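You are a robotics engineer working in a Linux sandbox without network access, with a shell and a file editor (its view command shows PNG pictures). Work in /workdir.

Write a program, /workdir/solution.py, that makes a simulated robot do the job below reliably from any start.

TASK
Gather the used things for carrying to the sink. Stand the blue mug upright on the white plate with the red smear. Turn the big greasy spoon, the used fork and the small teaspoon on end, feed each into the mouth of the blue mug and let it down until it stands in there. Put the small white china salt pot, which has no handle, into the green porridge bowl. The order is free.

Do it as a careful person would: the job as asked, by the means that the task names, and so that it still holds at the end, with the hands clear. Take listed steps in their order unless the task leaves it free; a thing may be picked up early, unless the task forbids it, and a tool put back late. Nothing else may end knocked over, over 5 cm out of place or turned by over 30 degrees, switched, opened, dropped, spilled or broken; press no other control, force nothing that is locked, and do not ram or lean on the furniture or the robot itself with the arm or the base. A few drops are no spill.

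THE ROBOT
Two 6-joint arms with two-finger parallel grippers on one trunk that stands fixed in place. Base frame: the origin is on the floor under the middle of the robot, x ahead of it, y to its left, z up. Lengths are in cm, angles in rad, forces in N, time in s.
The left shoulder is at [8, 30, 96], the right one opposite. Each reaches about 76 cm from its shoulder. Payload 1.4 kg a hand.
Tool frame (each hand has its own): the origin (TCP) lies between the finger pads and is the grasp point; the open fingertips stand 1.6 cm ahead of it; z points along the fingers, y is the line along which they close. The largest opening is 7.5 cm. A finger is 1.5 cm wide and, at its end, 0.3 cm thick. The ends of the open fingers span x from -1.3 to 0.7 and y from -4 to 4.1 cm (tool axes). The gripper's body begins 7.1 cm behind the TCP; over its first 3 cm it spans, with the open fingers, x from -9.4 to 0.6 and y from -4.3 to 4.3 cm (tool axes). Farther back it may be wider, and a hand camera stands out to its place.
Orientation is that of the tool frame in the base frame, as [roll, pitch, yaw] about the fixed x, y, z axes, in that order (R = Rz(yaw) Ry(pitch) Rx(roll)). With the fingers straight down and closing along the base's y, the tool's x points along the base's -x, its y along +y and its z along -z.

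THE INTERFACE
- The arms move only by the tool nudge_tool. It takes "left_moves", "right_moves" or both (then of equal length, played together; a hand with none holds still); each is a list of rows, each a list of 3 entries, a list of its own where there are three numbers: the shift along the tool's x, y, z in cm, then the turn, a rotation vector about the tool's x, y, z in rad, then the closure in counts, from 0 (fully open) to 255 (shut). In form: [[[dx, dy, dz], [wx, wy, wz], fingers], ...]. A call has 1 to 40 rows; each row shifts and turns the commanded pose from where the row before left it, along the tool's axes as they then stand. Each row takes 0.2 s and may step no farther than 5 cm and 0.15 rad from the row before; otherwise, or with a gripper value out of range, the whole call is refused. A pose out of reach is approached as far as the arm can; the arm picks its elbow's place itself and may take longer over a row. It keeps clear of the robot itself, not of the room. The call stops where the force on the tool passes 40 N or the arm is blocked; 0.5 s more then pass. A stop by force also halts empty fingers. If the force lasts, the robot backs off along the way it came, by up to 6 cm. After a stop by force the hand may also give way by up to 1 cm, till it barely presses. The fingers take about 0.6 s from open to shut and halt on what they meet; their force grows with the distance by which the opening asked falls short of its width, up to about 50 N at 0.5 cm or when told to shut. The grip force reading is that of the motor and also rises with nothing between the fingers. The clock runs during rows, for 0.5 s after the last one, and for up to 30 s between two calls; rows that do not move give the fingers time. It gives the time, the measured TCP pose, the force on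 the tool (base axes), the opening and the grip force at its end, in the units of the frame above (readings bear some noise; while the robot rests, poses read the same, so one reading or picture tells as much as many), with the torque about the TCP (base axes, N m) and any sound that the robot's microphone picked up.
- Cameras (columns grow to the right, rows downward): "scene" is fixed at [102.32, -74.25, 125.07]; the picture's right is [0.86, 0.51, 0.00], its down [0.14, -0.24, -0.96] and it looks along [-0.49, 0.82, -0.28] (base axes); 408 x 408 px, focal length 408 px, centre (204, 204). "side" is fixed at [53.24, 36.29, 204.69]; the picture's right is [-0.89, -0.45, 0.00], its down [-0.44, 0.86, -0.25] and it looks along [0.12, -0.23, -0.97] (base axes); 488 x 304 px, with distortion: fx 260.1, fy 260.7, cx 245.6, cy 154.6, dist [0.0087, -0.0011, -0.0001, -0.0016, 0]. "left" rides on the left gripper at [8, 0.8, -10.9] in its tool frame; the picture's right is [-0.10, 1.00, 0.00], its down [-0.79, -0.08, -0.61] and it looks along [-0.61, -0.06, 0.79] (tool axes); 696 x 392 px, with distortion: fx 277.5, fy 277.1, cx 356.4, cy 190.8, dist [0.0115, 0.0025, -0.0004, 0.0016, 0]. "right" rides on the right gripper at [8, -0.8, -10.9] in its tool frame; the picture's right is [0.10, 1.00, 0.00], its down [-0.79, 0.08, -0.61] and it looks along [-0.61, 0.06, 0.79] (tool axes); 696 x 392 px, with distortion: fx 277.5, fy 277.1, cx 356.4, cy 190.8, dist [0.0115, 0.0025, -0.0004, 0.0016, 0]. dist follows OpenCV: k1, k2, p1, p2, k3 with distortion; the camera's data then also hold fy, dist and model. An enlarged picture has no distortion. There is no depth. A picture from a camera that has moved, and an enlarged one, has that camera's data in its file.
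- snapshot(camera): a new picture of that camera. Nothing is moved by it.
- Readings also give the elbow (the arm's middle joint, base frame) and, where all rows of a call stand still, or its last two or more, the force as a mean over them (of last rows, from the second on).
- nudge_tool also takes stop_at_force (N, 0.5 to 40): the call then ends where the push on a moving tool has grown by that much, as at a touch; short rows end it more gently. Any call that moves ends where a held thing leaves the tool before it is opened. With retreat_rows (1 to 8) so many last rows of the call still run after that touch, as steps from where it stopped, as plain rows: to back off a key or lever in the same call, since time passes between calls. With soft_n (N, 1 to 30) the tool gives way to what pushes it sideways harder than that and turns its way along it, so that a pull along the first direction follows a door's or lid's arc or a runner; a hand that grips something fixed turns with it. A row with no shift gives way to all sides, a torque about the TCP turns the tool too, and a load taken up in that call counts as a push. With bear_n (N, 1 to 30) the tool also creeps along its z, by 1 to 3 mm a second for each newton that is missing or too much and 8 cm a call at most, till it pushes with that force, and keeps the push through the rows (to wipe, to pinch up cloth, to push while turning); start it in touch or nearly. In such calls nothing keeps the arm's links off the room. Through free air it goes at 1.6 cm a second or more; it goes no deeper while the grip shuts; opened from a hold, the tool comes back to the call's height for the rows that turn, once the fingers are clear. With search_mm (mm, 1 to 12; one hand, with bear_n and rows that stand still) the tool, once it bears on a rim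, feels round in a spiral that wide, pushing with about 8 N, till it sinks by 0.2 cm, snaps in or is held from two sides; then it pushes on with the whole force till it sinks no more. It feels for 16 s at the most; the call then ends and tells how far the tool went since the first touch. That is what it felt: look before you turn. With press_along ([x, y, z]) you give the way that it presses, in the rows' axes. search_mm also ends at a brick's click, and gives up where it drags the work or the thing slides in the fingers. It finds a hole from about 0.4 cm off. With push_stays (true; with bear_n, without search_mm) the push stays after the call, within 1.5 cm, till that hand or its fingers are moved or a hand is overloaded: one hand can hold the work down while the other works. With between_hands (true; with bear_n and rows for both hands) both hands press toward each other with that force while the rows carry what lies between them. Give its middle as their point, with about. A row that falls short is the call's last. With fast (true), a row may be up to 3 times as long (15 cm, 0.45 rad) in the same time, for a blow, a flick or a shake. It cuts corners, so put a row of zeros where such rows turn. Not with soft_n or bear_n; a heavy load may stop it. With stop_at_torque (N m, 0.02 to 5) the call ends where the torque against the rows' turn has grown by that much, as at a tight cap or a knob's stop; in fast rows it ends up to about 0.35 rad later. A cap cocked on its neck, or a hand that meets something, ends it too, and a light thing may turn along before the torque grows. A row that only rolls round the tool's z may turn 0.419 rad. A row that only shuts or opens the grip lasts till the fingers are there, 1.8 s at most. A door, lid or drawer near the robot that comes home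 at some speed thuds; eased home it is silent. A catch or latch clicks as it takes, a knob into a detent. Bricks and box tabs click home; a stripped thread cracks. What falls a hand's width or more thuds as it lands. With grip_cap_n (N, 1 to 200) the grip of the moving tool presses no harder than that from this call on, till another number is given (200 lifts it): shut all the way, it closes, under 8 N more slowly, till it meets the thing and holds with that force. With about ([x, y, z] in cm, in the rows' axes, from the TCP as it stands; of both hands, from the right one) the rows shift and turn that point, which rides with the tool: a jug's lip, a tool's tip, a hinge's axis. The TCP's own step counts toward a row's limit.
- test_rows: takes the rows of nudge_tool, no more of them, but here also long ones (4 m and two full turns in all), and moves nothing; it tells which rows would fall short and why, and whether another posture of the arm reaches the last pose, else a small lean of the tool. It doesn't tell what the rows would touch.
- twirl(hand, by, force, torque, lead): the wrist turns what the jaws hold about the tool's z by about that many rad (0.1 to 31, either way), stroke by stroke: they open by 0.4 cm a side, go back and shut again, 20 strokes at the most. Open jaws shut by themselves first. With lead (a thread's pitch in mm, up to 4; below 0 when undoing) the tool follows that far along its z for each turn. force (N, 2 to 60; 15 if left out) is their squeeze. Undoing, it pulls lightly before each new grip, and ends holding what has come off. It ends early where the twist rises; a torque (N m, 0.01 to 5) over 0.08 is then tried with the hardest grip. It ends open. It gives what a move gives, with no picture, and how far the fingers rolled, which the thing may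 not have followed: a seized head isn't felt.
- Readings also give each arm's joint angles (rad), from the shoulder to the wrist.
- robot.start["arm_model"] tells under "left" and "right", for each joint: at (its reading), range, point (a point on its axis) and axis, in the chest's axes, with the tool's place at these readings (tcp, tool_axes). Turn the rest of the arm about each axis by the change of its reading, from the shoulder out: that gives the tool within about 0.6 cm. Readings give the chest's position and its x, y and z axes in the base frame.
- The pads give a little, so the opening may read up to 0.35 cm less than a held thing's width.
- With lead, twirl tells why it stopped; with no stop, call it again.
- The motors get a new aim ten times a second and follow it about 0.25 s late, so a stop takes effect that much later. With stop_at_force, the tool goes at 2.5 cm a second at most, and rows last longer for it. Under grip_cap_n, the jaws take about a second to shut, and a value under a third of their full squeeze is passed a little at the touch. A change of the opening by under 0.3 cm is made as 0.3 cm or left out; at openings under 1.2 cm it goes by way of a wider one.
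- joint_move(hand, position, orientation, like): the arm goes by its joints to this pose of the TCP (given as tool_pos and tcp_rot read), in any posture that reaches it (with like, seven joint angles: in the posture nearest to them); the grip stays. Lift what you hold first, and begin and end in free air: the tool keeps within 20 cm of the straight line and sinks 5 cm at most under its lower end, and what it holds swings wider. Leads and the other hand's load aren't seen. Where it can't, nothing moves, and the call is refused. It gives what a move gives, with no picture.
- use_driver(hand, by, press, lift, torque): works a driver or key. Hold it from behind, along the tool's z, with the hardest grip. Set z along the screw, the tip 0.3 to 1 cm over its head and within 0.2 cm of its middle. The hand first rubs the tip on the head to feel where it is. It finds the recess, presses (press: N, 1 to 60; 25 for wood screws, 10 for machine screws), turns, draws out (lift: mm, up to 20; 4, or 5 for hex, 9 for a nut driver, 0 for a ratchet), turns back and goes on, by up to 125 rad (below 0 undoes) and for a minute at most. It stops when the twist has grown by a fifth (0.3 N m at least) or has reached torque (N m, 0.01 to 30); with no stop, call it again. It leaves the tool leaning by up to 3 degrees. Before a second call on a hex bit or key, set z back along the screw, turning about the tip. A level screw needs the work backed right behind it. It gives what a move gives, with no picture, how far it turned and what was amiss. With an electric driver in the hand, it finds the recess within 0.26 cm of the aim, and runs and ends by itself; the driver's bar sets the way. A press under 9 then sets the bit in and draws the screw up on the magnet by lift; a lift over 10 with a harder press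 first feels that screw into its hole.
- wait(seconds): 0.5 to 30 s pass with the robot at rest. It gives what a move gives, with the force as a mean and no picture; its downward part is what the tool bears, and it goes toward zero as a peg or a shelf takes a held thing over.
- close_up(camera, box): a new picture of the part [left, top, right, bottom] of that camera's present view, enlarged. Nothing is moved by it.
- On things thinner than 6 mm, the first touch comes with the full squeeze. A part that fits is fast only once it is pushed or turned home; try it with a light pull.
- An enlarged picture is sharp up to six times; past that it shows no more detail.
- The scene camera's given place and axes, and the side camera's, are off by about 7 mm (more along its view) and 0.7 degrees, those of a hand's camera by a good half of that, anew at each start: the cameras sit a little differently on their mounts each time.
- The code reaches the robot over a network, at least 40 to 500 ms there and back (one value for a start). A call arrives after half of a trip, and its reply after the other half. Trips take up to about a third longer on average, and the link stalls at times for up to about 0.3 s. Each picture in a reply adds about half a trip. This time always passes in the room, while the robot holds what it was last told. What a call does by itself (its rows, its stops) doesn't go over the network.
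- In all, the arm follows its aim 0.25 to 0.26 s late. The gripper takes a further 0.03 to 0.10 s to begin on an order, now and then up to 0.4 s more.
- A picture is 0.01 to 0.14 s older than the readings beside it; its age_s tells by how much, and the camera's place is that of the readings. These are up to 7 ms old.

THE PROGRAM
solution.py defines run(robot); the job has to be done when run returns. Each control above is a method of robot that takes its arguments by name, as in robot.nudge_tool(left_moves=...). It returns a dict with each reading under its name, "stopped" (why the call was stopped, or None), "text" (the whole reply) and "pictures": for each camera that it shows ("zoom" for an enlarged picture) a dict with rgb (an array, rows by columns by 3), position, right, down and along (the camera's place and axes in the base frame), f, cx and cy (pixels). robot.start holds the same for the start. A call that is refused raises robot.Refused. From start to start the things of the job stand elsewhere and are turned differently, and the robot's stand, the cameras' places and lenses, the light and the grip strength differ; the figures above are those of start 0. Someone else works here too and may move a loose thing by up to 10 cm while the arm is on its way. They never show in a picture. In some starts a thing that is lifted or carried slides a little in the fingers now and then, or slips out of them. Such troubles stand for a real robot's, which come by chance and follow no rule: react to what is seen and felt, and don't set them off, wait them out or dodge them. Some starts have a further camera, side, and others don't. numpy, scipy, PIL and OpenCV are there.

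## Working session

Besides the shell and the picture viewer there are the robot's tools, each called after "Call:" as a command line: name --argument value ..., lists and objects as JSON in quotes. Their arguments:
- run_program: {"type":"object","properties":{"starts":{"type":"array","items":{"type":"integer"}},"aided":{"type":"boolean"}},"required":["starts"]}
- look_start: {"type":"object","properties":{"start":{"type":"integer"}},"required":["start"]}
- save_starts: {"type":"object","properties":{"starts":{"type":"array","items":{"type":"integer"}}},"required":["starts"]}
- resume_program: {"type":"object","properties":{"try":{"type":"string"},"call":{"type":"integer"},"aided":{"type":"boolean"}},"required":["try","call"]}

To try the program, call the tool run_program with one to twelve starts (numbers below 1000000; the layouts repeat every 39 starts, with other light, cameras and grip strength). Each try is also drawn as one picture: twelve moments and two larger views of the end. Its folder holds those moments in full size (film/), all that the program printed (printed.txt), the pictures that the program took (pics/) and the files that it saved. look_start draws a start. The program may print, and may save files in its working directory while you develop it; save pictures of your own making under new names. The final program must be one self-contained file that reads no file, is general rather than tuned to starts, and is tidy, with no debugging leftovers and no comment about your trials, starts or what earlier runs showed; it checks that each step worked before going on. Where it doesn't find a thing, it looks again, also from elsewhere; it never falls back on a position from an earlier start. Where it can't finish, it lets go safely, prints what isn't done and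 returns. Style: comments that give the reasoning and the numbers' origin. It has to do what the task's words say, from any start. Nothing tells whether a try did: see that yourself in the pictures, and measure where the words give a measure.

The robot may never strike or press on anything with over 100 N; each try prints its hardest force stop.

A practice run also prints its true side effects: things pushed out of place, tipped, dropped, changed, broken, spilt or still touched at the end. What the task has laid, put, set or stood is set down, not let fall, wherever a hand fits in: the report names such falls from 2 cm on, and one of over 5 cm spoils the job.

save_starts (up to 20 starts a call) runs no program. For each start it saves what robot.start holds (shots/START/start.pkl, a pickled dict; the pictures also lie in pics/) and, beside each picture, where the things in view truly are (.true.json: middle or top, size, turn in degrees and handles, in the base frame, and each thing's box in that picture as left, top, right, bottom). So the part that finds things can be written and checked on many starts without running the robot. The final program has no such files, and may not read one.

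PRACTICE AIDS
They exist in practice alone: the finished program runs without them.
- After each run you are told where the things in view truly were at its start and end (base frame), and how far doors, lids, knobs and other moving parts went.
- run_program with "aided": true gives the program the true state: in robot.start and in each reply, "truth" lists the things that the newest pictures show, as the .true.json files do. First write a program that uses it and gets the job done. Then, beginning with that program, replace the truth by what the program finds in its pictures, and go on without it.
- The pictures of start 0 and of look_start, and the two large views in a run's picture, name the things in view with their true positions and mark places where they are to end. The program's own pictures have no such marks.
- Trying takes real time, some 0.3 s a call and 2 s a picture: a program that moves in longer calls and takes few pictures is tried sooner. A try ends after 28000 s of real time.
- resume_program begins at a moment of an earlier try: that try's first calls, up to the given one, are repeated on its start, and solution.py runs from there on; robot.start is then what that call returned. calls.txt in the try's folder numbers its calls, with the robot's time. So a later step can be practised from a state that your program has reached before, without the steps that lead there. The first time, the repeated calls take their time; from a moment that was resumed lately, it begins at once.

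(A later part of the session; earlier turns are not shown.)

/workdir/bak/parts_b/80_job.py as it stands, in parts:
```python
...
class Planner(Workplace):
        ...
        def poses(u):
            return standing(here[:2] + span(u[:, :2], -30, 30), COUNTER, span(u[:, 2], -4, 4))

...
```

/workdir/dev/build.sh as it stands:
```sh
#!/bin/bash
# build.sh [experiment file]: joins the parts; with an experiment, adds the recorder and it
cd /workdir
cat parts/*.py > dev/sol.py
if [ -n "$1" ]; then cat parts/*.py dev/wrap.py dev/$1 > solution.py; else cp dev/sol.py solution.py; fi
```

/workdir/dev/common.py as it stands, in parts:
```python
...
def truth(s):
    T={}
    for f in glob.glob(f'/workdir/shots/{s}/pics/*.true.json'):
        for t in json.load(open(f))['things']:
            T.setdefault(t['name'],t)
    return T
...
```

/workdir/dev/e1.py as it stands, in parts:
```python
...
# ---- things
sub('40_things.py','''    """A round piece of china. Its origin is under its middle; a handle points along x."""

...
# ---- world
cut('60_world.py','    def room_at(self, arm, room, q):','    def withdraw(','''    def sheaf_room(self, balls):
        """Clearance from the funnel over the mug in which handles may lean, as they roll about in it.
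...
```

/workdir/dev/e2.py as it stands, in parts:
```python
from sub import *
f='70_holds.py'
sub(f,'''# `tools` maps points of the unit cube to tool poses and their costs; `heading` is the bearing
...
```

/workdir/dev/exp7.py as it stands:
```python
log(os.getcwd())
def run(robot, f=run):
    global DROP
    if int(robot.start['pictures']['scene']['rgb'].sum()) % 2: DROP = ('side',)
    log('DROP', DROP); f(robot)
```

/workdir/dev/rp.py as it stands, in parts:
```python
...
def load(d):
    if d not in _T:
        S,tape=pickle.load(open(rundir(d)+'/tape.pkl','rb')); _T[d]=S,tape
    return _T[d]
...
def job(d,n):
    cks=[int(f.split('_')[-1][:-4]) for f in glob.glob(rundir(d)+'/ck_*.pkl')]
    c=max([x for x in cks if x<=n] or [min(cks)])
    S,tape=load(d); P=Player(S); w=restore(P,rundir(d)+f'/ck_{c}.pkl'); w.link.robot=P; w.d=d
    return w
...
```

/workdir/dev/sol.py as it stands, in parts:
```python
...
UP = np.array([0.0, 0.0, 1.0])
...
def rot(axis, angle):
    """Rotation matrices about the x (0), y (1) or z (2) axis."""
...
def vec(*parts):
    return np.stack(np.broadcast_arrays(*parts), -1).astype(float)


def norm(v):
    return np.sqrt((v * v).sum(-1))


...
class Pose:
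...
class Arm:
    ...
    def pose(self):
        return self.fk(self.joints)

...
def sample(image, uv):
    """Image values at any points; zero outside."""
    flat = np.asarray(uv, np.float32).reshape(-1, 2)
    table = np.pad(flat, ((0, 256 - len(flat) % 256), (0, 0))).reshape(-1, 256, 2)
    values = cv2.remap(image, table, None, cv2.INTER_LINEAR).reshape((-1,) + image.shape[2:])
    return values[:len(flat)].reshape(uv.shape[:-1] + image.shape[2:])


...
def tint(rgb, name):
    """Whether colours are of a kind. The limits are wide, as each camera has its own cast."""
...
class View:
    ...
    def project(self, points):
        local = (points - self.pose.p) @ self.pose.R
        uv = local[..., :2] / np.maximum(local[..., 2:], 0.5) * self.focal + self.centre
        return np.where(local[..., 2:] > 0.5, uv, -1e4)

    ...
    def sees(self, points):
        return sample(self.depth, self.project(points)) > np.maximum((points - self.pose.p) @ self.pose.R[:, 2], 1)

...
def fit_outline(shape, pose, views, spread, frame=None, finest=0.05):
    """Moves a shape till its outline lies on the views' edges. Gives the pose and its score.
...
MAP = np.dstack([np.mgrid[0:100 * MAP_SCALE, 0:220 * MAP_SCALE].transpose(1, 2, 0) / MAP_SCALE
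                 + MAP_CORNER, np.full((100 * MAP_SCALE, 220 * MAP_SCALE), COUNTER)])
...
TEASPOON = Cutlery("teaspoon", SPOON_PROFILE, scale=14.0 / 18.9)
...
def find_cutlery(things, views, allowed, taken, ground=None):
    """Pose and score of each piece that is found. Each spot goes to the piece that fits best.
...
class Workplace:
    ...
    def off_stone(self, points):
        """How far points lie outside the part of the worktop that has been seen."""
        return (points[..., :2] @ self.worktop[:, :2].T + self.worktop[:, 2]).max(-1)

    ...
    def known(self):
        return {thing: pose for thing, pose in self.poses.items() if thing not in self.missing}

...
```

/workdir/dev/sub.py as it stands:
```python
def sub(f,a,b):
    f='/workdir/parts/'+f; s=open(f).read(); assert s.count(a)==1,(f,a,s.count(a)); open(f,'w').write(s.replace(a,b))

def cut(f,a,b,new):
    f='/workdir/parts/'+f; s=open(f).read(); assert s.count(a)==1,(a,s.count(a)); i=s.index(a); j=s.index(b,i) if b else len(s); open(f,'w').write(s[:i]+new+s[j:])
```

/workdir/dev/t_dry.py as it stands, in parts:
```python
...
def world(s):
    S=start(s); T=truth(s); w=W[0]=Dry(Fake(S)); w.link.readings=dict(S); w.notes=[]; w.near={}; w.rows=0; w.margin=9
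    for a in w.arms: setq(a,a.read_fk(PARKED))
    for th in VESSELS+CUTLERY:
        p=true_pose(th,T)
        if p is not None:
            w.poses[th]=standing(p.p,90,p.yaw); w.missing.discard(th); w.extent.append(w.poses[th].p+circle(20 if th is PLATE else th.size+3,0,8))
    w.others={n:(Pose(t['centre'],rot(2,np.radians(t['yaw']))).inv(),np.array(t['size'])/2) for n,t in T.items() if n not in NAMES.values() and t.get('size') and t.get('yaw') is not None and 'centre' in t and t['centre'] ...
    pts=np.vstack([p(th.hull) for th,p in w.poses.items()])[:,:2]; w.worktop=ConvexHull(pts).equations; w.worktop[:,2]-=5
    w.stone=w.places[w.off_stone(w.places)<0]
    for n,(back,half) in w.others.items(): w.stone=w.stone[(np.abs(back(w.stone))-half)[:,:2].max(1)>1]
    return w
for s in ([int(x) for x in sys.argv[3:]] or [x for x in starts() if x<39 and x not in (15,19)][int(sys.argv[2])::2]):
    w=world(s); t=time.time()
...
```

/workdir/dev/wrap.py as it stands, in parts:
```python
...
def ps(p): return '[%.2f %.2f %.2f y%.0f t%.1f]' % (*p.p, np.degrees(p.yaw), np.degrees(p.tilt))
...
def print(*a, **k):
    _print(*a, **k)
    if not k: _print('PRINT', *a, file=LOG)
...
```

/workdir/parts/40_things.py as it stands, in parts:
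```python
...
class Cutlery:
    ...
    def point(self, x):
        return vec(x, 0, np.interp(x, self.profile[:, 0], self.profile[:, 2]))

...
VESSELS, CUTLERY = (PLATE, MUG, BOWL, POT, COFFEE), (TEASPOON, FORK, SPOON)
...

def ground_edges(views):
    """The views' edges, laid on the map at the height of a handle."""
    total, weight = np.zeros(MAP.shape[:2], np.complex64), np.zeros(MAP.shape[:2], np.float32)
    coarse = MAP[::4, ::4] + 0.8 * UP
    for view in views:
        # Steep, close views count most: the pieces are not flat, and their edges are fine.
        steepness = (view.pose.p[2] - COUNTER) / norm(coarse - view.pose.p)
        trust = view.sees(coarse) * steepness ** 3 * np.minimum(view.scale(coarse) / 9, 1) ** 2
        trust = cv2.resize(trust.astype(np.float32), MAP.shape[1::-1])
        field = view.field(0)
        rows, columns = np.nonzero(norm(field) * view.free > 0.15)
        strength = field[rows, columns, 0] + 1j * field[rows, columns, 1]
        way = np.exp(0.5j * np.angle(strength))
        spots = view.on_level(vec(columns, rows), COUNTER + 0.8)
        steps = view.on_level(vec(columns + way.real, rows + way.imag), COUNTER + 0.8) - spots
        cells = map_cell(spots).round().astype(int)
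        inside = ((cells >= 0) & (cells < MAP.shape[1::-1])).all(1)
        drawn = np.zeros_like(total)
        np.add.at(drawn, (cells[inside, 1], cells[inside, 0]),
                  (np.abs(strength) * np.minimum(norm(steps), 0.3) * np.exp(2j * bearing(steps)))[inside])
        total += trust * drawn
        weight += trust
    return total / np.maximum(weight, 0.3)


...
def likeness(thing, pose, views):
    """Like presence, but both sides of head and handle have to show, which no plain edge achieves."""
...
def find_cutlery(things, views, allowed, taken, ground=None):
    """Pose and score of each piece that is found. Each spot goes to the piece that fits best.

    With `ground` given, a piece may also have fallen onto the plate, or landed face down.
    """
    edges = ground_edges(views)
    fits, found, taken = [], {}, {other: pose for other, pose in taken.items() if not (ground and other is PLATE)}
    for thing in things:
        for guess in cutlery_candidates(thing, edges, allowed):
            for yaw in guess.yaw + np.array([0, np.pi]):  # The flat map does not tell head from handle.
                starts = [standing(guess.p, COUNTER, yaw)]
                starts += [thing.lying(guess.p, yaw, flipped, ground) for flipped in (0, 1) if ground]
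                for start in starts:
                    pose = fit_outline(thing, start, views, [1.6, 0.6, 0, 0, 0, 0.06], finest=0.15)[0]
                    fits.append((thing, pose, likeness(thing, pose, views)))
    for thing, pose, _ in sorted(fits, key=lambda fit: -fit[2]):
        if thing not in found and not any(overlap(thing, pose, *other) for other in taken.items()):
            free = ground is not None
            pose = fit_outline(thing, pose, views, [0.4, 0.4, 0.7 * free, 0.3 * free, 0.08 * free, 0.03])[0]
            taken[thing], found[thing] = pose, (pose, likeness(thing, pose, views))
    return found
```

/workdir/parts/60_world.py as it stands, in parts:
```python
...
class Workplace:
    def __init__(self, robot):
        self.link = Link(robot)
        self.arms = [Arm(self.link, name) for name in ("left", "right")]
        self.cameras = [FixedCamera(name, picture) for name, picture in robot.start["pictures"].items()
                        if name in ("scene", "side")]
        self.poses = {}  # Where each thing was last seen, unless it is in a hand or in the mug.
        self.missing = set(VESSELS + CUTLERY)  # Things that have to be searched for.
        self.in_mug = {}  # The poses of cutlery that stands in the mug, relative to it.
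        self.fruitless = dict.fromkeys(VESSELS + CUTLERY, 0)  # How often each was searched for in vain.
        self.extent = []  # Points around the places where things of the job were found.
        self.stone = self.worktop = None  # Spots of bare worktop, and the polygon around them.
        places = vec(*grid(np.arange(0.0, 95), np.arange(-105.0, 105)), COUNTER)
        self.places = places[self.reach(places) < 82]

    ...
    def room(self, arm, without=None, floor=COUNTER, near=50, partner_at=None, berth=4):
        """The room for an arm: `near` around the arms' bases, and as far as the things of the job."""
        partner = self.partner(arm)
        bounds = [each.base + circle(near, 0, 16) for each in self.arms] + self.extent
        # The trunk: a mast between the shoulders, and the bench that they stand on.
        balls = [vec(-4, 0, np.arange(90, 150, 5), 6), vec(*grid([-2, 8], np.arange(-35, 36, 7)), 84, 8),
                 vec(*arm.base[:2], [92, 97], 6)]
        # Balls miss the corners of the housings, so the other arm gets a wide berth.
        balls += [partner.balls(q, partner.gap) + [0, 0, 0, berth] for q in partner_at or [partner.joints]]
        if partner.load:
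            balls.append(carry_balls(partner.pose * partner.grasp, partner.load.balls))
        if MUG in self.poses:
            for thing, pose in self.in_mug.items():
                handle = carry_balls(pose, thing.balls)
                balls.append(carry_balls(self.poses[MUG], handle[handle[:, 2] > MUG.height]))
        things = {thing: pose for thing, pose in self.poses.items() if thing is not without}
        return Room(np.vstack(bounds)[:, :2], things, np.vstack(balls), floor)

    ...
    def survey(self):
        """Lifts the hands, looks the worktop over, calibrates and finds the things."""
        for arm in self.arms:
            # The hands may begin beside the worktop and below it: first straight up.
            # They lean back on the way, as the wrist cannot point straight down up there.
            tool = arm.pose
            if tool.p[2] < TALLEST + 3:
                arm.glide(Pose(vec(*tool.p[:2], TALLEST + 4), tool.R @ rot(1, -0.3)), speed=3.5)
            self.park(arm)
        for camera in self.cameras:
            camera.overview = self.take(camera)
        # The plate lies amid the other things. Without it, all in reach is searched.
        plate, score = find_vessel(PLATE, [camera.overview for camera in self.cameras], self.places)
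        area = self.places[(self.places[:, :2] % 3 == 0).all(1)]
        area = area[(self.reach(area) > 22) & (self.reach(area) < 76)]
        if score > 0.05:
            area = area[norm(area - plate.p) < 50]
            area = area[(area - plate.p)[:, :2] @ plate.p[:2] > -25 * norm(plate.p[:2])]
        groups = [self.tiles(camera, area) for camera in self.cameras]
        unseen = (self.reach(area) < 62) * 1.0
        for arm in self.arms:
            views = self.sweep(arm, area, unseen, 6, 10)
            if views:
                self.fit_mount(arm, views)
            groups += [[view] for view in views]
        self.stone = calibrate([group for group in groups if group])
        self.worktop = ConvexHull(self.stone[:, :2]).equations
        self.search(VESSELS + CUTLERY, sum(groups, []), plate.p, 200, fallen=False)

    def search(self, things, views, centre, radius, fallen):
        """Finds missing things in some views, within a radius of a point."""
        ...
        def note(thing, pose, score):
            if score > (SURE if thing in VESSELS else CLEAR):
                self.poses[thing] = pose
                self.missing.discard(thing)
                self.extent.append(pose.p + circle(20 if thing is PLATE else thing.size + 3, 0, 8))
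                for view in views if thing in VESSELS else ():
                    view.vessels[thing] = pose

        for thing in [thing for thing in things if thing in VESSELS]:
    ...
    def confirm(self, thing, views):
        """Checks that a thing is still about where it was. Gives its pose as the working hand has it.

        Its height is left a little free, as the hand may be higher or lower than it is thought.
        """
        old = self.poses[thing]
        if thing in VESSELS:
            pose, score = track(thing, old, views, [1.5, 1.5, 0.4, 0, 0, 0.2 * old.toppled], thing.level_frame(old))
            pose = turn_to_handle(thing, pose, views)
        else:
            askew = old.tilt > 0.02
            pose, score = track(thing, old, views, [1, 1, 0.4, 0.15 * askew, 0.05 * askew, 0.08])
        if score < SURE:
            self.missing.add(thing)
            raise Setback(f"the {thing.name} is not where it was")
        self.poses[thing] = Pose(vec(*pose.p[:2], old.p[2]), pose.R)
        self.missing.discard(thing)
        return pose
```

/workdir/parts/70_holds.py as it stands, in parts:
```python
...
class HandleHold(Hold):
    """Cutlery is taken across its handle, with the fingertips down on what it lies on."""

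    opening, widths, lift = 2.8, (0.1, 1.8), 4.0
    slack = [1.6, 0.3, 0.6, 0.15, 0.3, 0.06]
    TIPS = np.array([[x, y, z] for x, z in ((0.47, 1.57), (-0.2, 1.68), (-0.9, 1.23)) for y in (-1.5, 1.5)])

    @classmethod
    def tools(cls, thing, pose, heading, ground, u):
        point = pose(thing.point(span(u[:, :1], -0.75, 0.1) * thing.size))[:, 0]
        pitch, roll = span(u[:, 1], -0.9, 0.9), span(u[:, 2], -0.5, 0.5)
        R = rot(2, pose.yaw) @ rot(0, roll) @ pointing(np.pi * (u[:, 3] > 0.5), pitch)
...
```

View /workdir/dev/m.png

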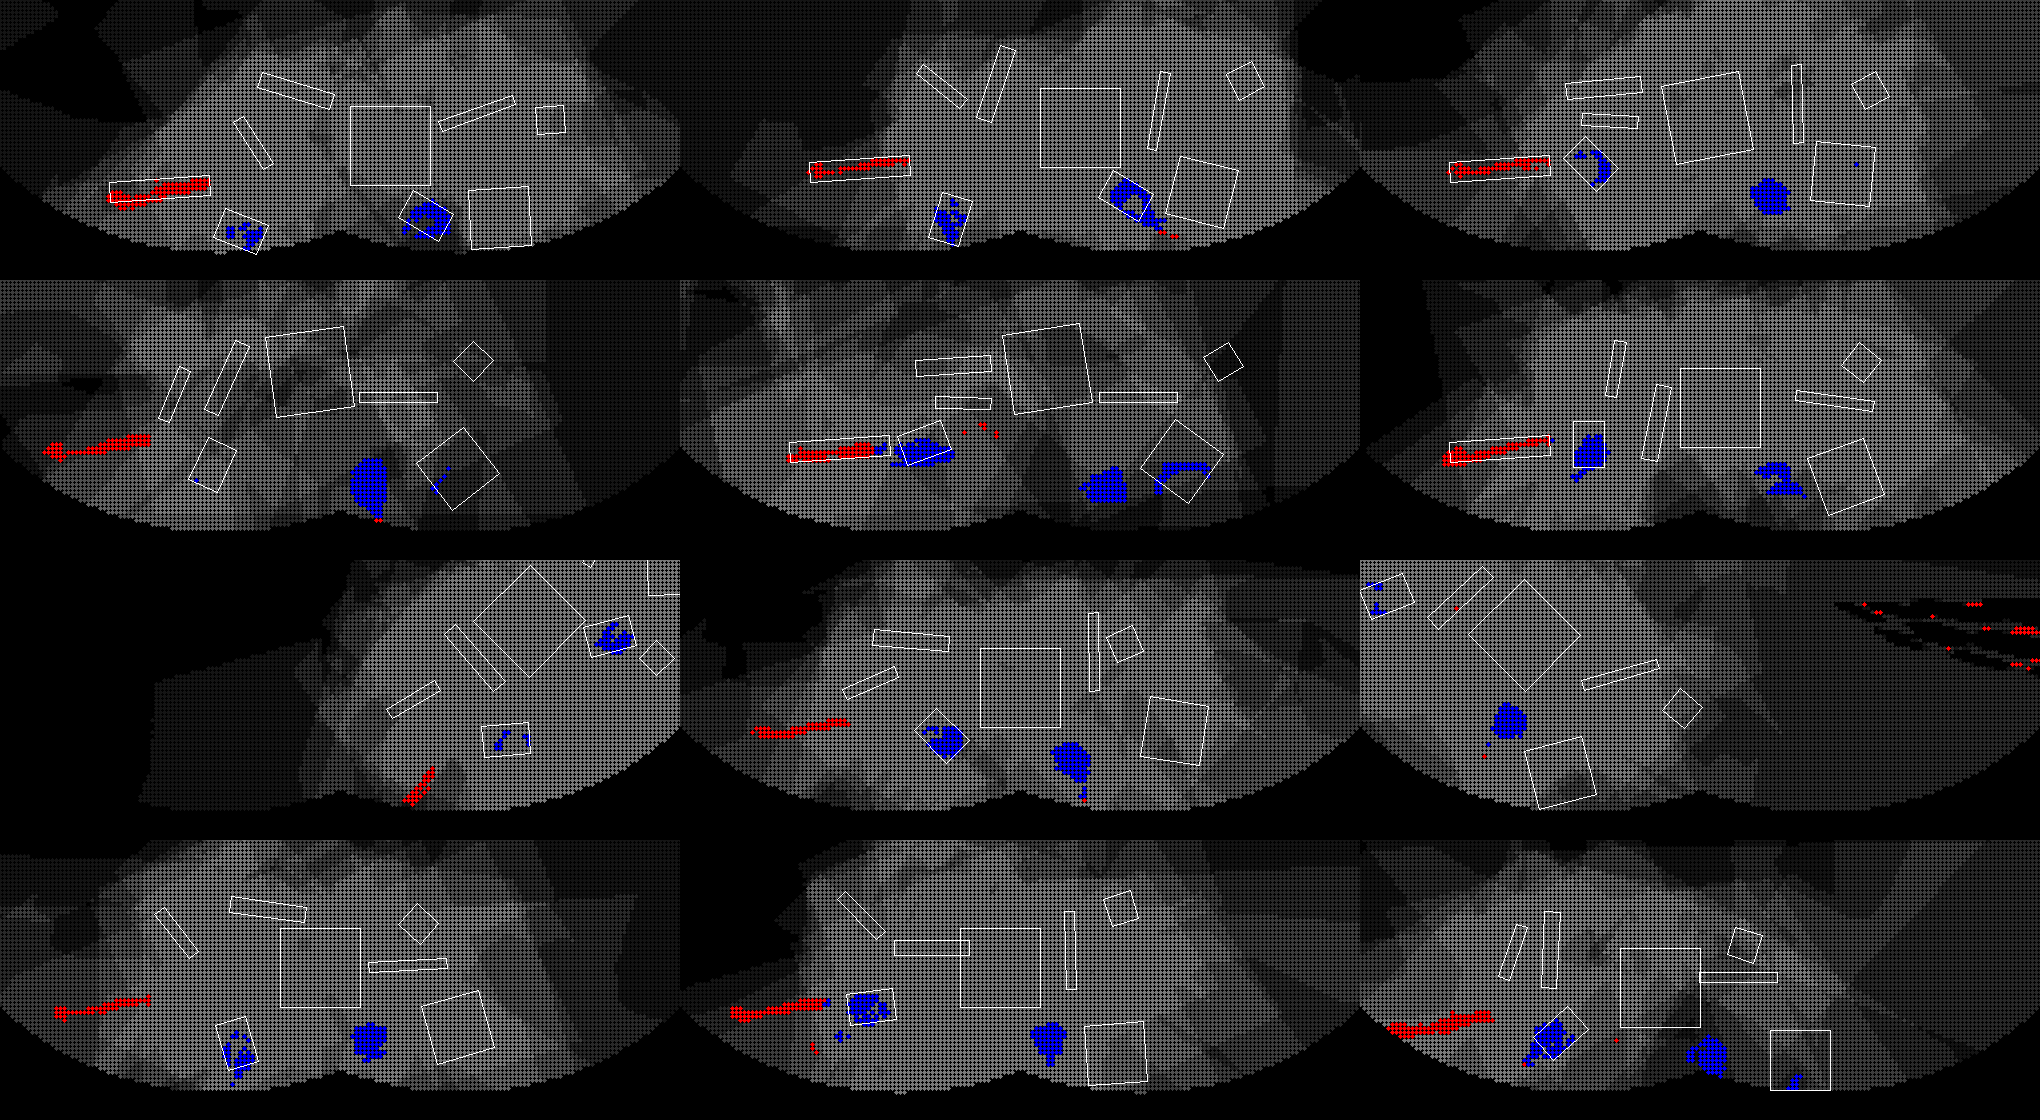

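```bash
cd /workdir/dev; cat > e3.py <<'E'
from sub import *
sub('60_world.py','''        self.stone = self.worktop = None  # Spots of bare worktop, and the polygon around them.
''','''        self.stone = self.worktop = None  # Spots of bare worktop, and the polygon around them.
        self.clutter = np.zeros((0, 3))  # Points of low things that are no part of the job.
''')
sub('60_world.py','''                 vec(*arm.base[:2], [92, 97], 6)]
''','''                 vec(*arm.base[:2], [92, 97], 6), vec(*self.clutter.T, 1.5)]
''')
sub('60_world.py','''        self.search(VESSELS + CUTLERY, sum(groups, []), plate.p, 200, fallen=False)
''','''        views = sum(groups, [])
        self.clutter = find_clutter(views, self.places + 1.8 * UP)
        self.search(VESSELS + CUTLERY, views, plate.p, 200, fallen=False)
''')
sub('60_world.py','''                for view in views if thing in VESSELS else ():
                    view.vessels[thing] = pose
''','''                if thing in VESSELS:
                    self.clutter = self.clutter[norm(self.clutter - pose.p) > thing.size + 1]
                    for view in views:
                        view.vessels[thing] = pose
''')
sub('40_things.py','''def ground_edges(views):''','''def find_clutter(views, points):
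    """The points that look coloured from all sides, and so lie in something such as a brush."""
    seen = np.array([view.sees(points) for view in views])
    vivid = [sample(cv2.dilate(tint(view.rgb, "vivid").astype(np.float32), None), view.project(points))
             for view in views]
    points = points[(seen * vivid).sum(0) > 0.7 * np.maximum(seen.sum(0), 2)]
    return points[(cdist(points, points) < 2.5).sum(1) > 5]  # Lone ones are glints.


def ground_edges(views):''')
sub('70_holds.py','opening, widths, lift = 2.8, (0.1, 1.8), 4.0','opening, widths, lift = 2.8, (0.04, 1.8), 4.0')
E
python3 e3.py; ./build.sh; python3 - <<'E'
s=open('t_dry.py').read()
s=s.replace("    return w\nfor s in","""    if 'dish brush' in w.others:
        back,half=w.others['dish brush']; c=w.places+1.8*UP; c=c[(np.abs(back(c))<half*[1,.6,1]).all(1)]
        for th in VESSELS:
            if th in w.poses: c=c[norm(c-w.poses[th].p)>th.size+1]
        w.clutter=c
    return w
for s in""")
open('t_dry.py','w').write(s)
E
cat dry1.txt; tail -7 dry0.txt;  OMP_NUM_THREADS=1 timeout 300 python3 t_dry.py all 0 0 0 10 6; cd ..; dev/lg 016_start91 1 400 'settle\|touch_down' | sed -n '/teaspoon/,$p' | head -60
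```

```text
 1 OK  salt:lB t61 blue:rR t56 fork:lH t26 big :rH t14 teas:rH t17 | m0.02 rows 901 {} 39s
 3 OK  salt:lB t66 blue:rF t69 blue:rR t67 fork:lH t24 big :rH t15 teas:rH t13 | m0.04 rows 997 {} 32s
14 OK  salt:lB t55 blue:rR t57 fork:lH t2 big :rH t7 teas:rH t22 | m0.05 rows 930 {} 37s
17 OK  salt:lB t62 blue:rR t67 fork:lH t13 big :rH t10 teas:rH t23 aside0 teas:rH t2 | m0.07 rows 939 {} 46s
20 OK  salt:lB t56 blue:rR t55 fork:lH t21 big :rH t3 teas:rH t15 | m0.00 rows 803 {} 43s
22 OK  salt:rB t67 blue:rR t48 fork:rH t9 big :rH t9 teas:rH t4 | m0.07 rows 884 {} 34s
24 OK  salt:lB t56 blue:rR t54 fork:lH t11 big :rH t7 teas:rH t16 | m0.06 rows 864 {} 32s
26 OK  salt:lB t56 blue:rR t51 fork:lH t22 big :rH t12 teas:rH t3 | m0.01 rows 1078 {} 41s
28 OK  salt:lB t57 blue:rR t50 fork:lH t6 big :rH t12 teas:rH t5 | m0.06 rows 865 {} 34s
 0 OK  salt:lB t65 blue:rE t78 blue:rR t70 fork:lH t11 big :rH t9 teas:rH t33 aside0 teas:rH t2 | m0.01 rows 1104 {'dish brush': -0.7} 44s
 0 OK  salt:lB t64 blue:rE t79 blue:rR t70 fork:lH t11 big :rH t15 aside0 big :rH t7 teas:rH t33 aside0 teas:rH t7 | m0.03 rows 1359 {'dish brush': -0.6} 55s
10 OK  salt:lB t61 blue:rR t53 fork:lH t7 big :rH t1 teas:rH t19 aside0 teas:rH t2 | m0.07 rows 1107 {} 38s
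 6 OK  salt:lB t56 blue:rR t55 fork:lH t14 big :rH t2 teas:rH t19 | m0.00 rows 910 {} 26s
205-205 plan_grasp(teaspoon) -> (right [55.67 -36.62 91.63 y113 t145.7]) 
 presence teaspoon [55.79 -37.09 90.10 y115 t0.0] 0.55 sc:0.48 si:0.67 le:0.37 ri:0.70 ERR [-0. 0.2 0.1] y114.0 t0
 presence teaspoon [55.93 -37.28 90.18 y115 t0.0] 0.42 sc:0.46 si:0.26 le:0.31 ri:0.46 ERR [0.1 0. 0.2] y114.0 t0
 205-221 take_hold(right teaspoon HandleHold [55.67 -36.62 91.63 y113 t145.7]) 
 presence teaspoon [55.62 -37.25 93.90 y115 t5.6] 0.45 sc:0.65 si:0.31 le:0.43 ri:0.30 ERR [0.1 0.3 0.3] y113.0 t7
 228-228 measure_load grasp p[ 0.65 -0.15 1.38] r[-164. 3. 52.] gap 0.51
 228-228 plan_homing(right) 155.90 [58.97 0.62 97.29 y-179 t64.4] [58.97 0.62 109.09 y-179 t64.4]) 
 228-228 plan_rest(right) -> [45.01 -33.42 90.00 y131 t0.0] 
 230-233 lower(right [45.01 -33.42 90.00 y131 t0.0] 2.50 2.50) gap 0.48
 presence teaspoon [45.35 -33.67 90.09 y133 t0.0] 0.44 sc:0.58 si:0.55 le:0.38 ri:0.39 ERR [0.2 0. 0.1] y131.0 t13
 228-239 lay_aside(right) 
BROUGHT teaspoon False t 436.4 TRUE [45.2, -33.7, 90.7] y131.0 t13
239-239 plan_grasp(teaspoon) -> (right [48.05 -36.53 91.63 y133 t169.2]) 
 presence teaspoon [45.21 -33.62 90.27 y132 t0.0] 0.46 sc:0.50 si:0.44 le:0.32 ri:0.60 ERR [0. 0.1 0.3] y131.0 t13
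 presence teaspoon [45.30 -33.78 89.96 y134 t0.0] 0.52 sc:0.45 si:0.40 le:0.36 ri:0.76 ERR [ 0.1 -0.1 -0. ] y131.0 t13
 239 take_hold(right teaspoon HandleHold [48.05 -36.53 91.63 y133 t169.2]) SETBACK the teaspoon is not between the jaws
239 pick_up(right teaspoon [48.05 -36.53 91.63 y133 t169.2]) SETBACK the teaspoon is not between the jaws
PRINT Setback: the teaspoon is not between the jaws.
261-263 recover() 
 263-264 withdraw(left) 
 264-266 withdraw(right) 
263 seek(teaspoon) SETBACK the teaspoon cannot be found
PRINT Setback: the teaspoon cannot be found.
334-334 recover() 
 334-334 withdraw(left) 
 334-334 withdraw(right) 
334-368 seek(teaspoon) 
368-368 plan_grasp(teaspoon) -> (right [48.03 -37.93 91.63 y139 t169.9]) 
 presence teaspoon [44.21 -34.85 91.07 y141 t145.5] 0.53 sc:0.53 si:0.51 le:0.36 ri:0.78 ERR [ 0.1 0.2 -0.1] y140.0 t159
 presence teaspoon [44.41 -35.03 91.21 y142 t142.0] 0.57 sc:0.54 si:0.44 le:0.41 ri:0.79 ERR [0.4 0. 0.1] y140.0 t159
 368-385 take_hold(right teaspoon HandleHold [48.03 -37.93 91.63 y139 t169.9]) 
 presence teaspoon [44.00 -35.28 95.07 y144 t132.6] 0.44 sc:0.46 si:0.53 le:0.39 ri:0.44 ERR [0.1 0. 0.1] y143.0 t158
 391-391 measure_load grasp p[ 5. -0.55 -0.5 ] r[-35. 15. 3.] gap 0.77
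 391-391 plan_homing(right) 0.78 [56.57 -0.56 98.35 y-178 t104.2] [56.57 -0.56 110.15 y-178 t104.2]) 
 presence teaspoon [56.55 0.36 110.53 y-180 t111.0] 0.33 sc:0.37 si:0.25 le:0.39 ri:0.29 ERR [ 0.1 0.6 -0. ] y178.0 t109
 presence teaspoon [56.40 0.35 110.74 y-168 t110.1] 0.43 sc:0.51 si:0.36 le:0.31 ri:0.47 ERR [-0. 0.5 0.2] y178.0 t109
 397-397 measure_load grasp p[ 4.58 0.36 -0.76] r[-13. 19. -3.] gap 0.77
 presence blue mug [57.28 0.73 90.58 y-112 t0.0] 0.43 sc:0.55 si:0.40 le:0.38 ri:0.00 ERR [-0. 0.1 -0.1] y-111.0 t0
 397-397 plan_homing(right) 1.54 [56.63 -0.54 98.35 y-178 t104.2] [56.63 -0.54 110.15 y-178 t104.2]) 
 399-403 lower(right [56.63 -0.54 98.35 y-178 t104.2] 7.00 3.50) gap 0.77
 presence blue mug [57.38 0.62 90.41 y-112 t0.0] 0.43 sc:0.53 si:0.36 le:0.32 ri:0.53 ERR [ 0.1 -0. -0.3] y-111.0 t0
 in mug 0.41 before 0.12 ERR [ 0.1 0.6 -0.4] y158.0 t119
BROUGHT teaspoon True t 849.6 TRUE [57.9, -0.9, 97.7] y158.0 t119
 409-410 withdraw(left) 
 410-412 withdraw(right) 
 presence salt pot [68.48 39.03 90.72 y-27 t0.0] 0.56 sc:0.55 si:0.63 le:0.50 ERR [ 0.1 0.2 -0.1] y-92.0 t0
 presence blue mug [57.30 0.68 90.52 y-108 t0.0] 0.53 sc:0.58 si:0.44 ERR [ 0.1 -0. -0.2] y-111.0 t0
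409-417 finish() 
END 417 calls 2012.05 s real 176.93 s cpu
```

```bash
cd /workdir/dev; cat > t_91.py <<'E'
from rp import *
d='016_start91'; w=job(d,264); S,tape=load(d)
w.poses.setdefault(TEASPOON,None)
idx=[i+1 for i in range(266,368) if tape[i][0] in('snapshot','close_up')]
print([(i,tape[i-1][1]['camera'][:2]) for i in idx])
groups=[[]]
for i in idx:
    if tape[i-1][1]['camera']=='scene' and groups[-1] and tape[groups[-1][-1]-1][1]['camera']!='scene': groups.append([])
    groups[-1].append(i)
for g in groups:
    views=[view(w,i) for i in g]; c=w.poses[TEASPOON].p
    cells=(w.off_stone(MAP)<7)&(norm((MAP-c)[...,:2])<14); t=time.time()
    r=find_cutlery([TEASPOON],views,cells,w.known(),w.ground)[TEASPOON]
    print(len(g),ps(r[0]),round(r[1],2),w.truth['teaspoon']['centre'],w.truth['teaspoon']['tilt'],'%.0fs'%(time.time()-t))
E
OMP_NUM_THREADS=1 python3 t_91.py
```

```text
[(267, 'sc'), (268, 'si'), (270, 'le'), (272, 'le'), (275, 'ri'), (277, 'ri'), (279, 'sc'), (280, 'si'), (281, 'si'), (283, 'le'), (285, 'le'), (287, 'le'), (289, 'le'), (292, 'ri'), (294, 'ri'), (296, 'ri'), (298, 'ri'), (300, 'sc'), (301, 'si'), (302, 'si'), (303, 'si'), (304, 'si'), (305, 'si'), (306, 'si'), (308, 'le'), (310, 'le'), (312, 'le'), (314, 'le'), (316, 'le'), (318, 'le'), (320, 'le'), (322, 'le'), (325, 'ri'), (327, 'ri'), (329, 'ri'), (331, 'ri'), (333, 'ri'), (335, 'sc'), (336, 'si'), (338, 'le'), (340, 'le'), (343, 'ri'), (345, 'ri'), (347, 'sc'), (348, 'si'), (349, 'si'), (351, 'le'), (353, 'le'), (355, 'le'), (357, 'le'), (360, 'ri'), (362, 'ri'), (364, 'ri'), (367, 'ri')]
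6 [44.57 -34.59 91.39 y139 t173.8] 0.34 [44.3, -34.7, 90.6] 159 5s
11 [44.62 -34.83 91.37 y137 t161.2] 0.26 [44.3, -34.7, 90.6] 159 8s
20 [44.46 -34.42 90.18 y139 t7.5] 0.34 [44.3, -34.7, 90.6] 159 7s
6 [44.50 -34.27 91.28 y137 t174.4] 0.35 [44.3, -34.7, 90.6] 159 5s
11 [44.24 -34.73 91.12 y139 t152.1] 0.43 [44.3, -34.7, 90.6] 159 7s
```

```bash
cd /workdir/dev; cat > e4.py <<'E'
from sub import *
sub('40_things.py','''            free = ground is not None
            pose = fit_outline(thing, pose, views, [0.4, 0.4, 0.7 * free, 0.3 * free, 0.08 * free, 0.03])[0]
            taken[thing], found[thing] = pose, (pose, likeness(thing, pose, views))
''','''            pose = fit_outline(thing, pose, views, [0.4, 0.4, 0, 0, 0, 0.03])[0]
            for roll in (0.4, -0.4, 0) if ground else ():  # It may have come to rest on one side of its head.
                middle = pose * Pose(thing.point(0))
                rolled = middle * Pose(R=rot(0, roll)) * Pose(-thing.point(0))
                rolled = fit_outline(thing, rolled, views, [0.6, 0.4, 0.6, 0.3, 0.08, 0.04], middle)[0]
                pose = max(pose, rolled, key=lambda pose: likeness(thing, pose, views))
            taken[thing], found[thing] = pose, (pose, likeness(thing, pose, views))
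''')
E
python3 e4.py; ./build.sh; OMP_NUM_THREADS=1 python3 t_91.py | tail -5; cat dry1.txt
```

```text
6 [44.26 -34.72 91.25 y140 t153.2] 0.39 [44.3, -34.7, 90.6] 159 6s
11 [44.25 -34.93 91.09 y139 t147.0] 0.42 [44.3, -34.7, 90.6] 159 9s
20 [44.41 -34.49 89.84 y138 t17.7] 0.35 [44.3, -34.7, 90.6] 159 8s
6 [44.58 -34.16 91.21 y137 t166.5] 0.35 [44.3, -34.7, 90.6] 159 6s
11 [44.27 -34.88 90.94 y140 t149.2] 0.45 [44.3, -34.7, 90.6] 159 8s
 1 OK  salt:lB t61 blue:rR t56 fork:lH t26 big :rH t14 teas:rH t17 | m0.02 rows 901 {} 39s
 3 OK  salt:lB t66 blue:rF t69 blue:rR t67 fork:lH t24 big :rH t15 teas:rH t13 | m0.04 rows 997 {} 32s
 5 OK  salt:lB t57 blue:rR t68 fork:lH t22 big :rH t14 teas:rH t7 | m0.06 rows 941 {} 22s
 7 OK  salt:lB t55 blue:rR t68 fork:lH t4 big :rH t5 teas:rH t3 | m0.07 rows 1011 {'dish brush': 1.8} 27s
 9 OK  salt:lB t55 blue:rR t49 fork:lH t15 big :rH t15 teas:rH t19 | m0.04 rows 916 {} 27s
11 OK  salt:lB t66 blue:rR t57 fork:lH t11 big :rH t37 aside0 big :rH t10 teas:rH t13 | m0.06 rows 953 {} 35s
13 OK  salt:lB t62 blue:rR t63 fork:lH t17 big :rH t4 teas:rH t30 aside0 teas:rH t3 | m0.06 rows 938 {} 31s
16 OK  salt:lB t60 blue:rR t55 fork:lH t6 big :rH t16 teas:rH t6 | m0.06 rows 834 {} 27s
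18 OK  salt:lB t66 blue:rR t56 fork:lH t7 big :rH t36 teas:lH t31 | m0.04 rows 889 {} 26s
21 OK  salt:lB t60 blue:rR t60 fork:lH t18 big :rH t10 teas:rH t25 aside0 teas:lH t17 | m0.01 rows 1110 {} 32s
23 OK  salt:lB t54 blue:rR t55 fork:lH t7 big :rH t8 teas:rH t16 | m0.05 rows 955 {} 23s
```

```bash
cd /workdir; sleep 200; tail -8 dev/dry1.txt; pkill -f t_dry; dev/build.sh exp7.py; python3 -c "import ast;ast.parse(open('solution.py').read())"
```

```text
23 OK  salt:lB t54 blue:rR t55 fork:lH t7 big :rH t8 teas:rH t16 | m0.05 rows 955 {} 23s
25 OK  salt:lB t57 blue:rR t55 fork:lH t11 big :rH t15 teas:rH t9 | m0.05 rows 951 {} 24s
27 OK  salt:rB t62 blue:rR t60 fork:rH t4 big :rH t12 teas:rH t12 | m0.04 rows 755 {} 22s
29 OK  salt:lB t61 blue:rR t53 fork:lH t17 big :rH t4 teas:rH t26 | m0.03 rows 990 {} 23s
31 OK  salt:lB t56 blue:rR t59 fork:lH t19 big :rH t8 teas:rH t4 | m0.08 rows 788 {} 29s
33 OK  salt:lB t64 blue:rR t61 fork:lH t21 big :rH t2 teas:rH t3 | m0.06 rows 892 {} 25s
35 OK  salt:lB t63 blue:rR t61 fork:lH t16 big :rH t3 teas:rH t22 | m0.03 rows 941 {} 25s
37 OK  salt:lB t64 blue:rR t61 fork:lH t25 big :lH t26 teas:rH t9 | m0.01 rows 996 {} 29s
```

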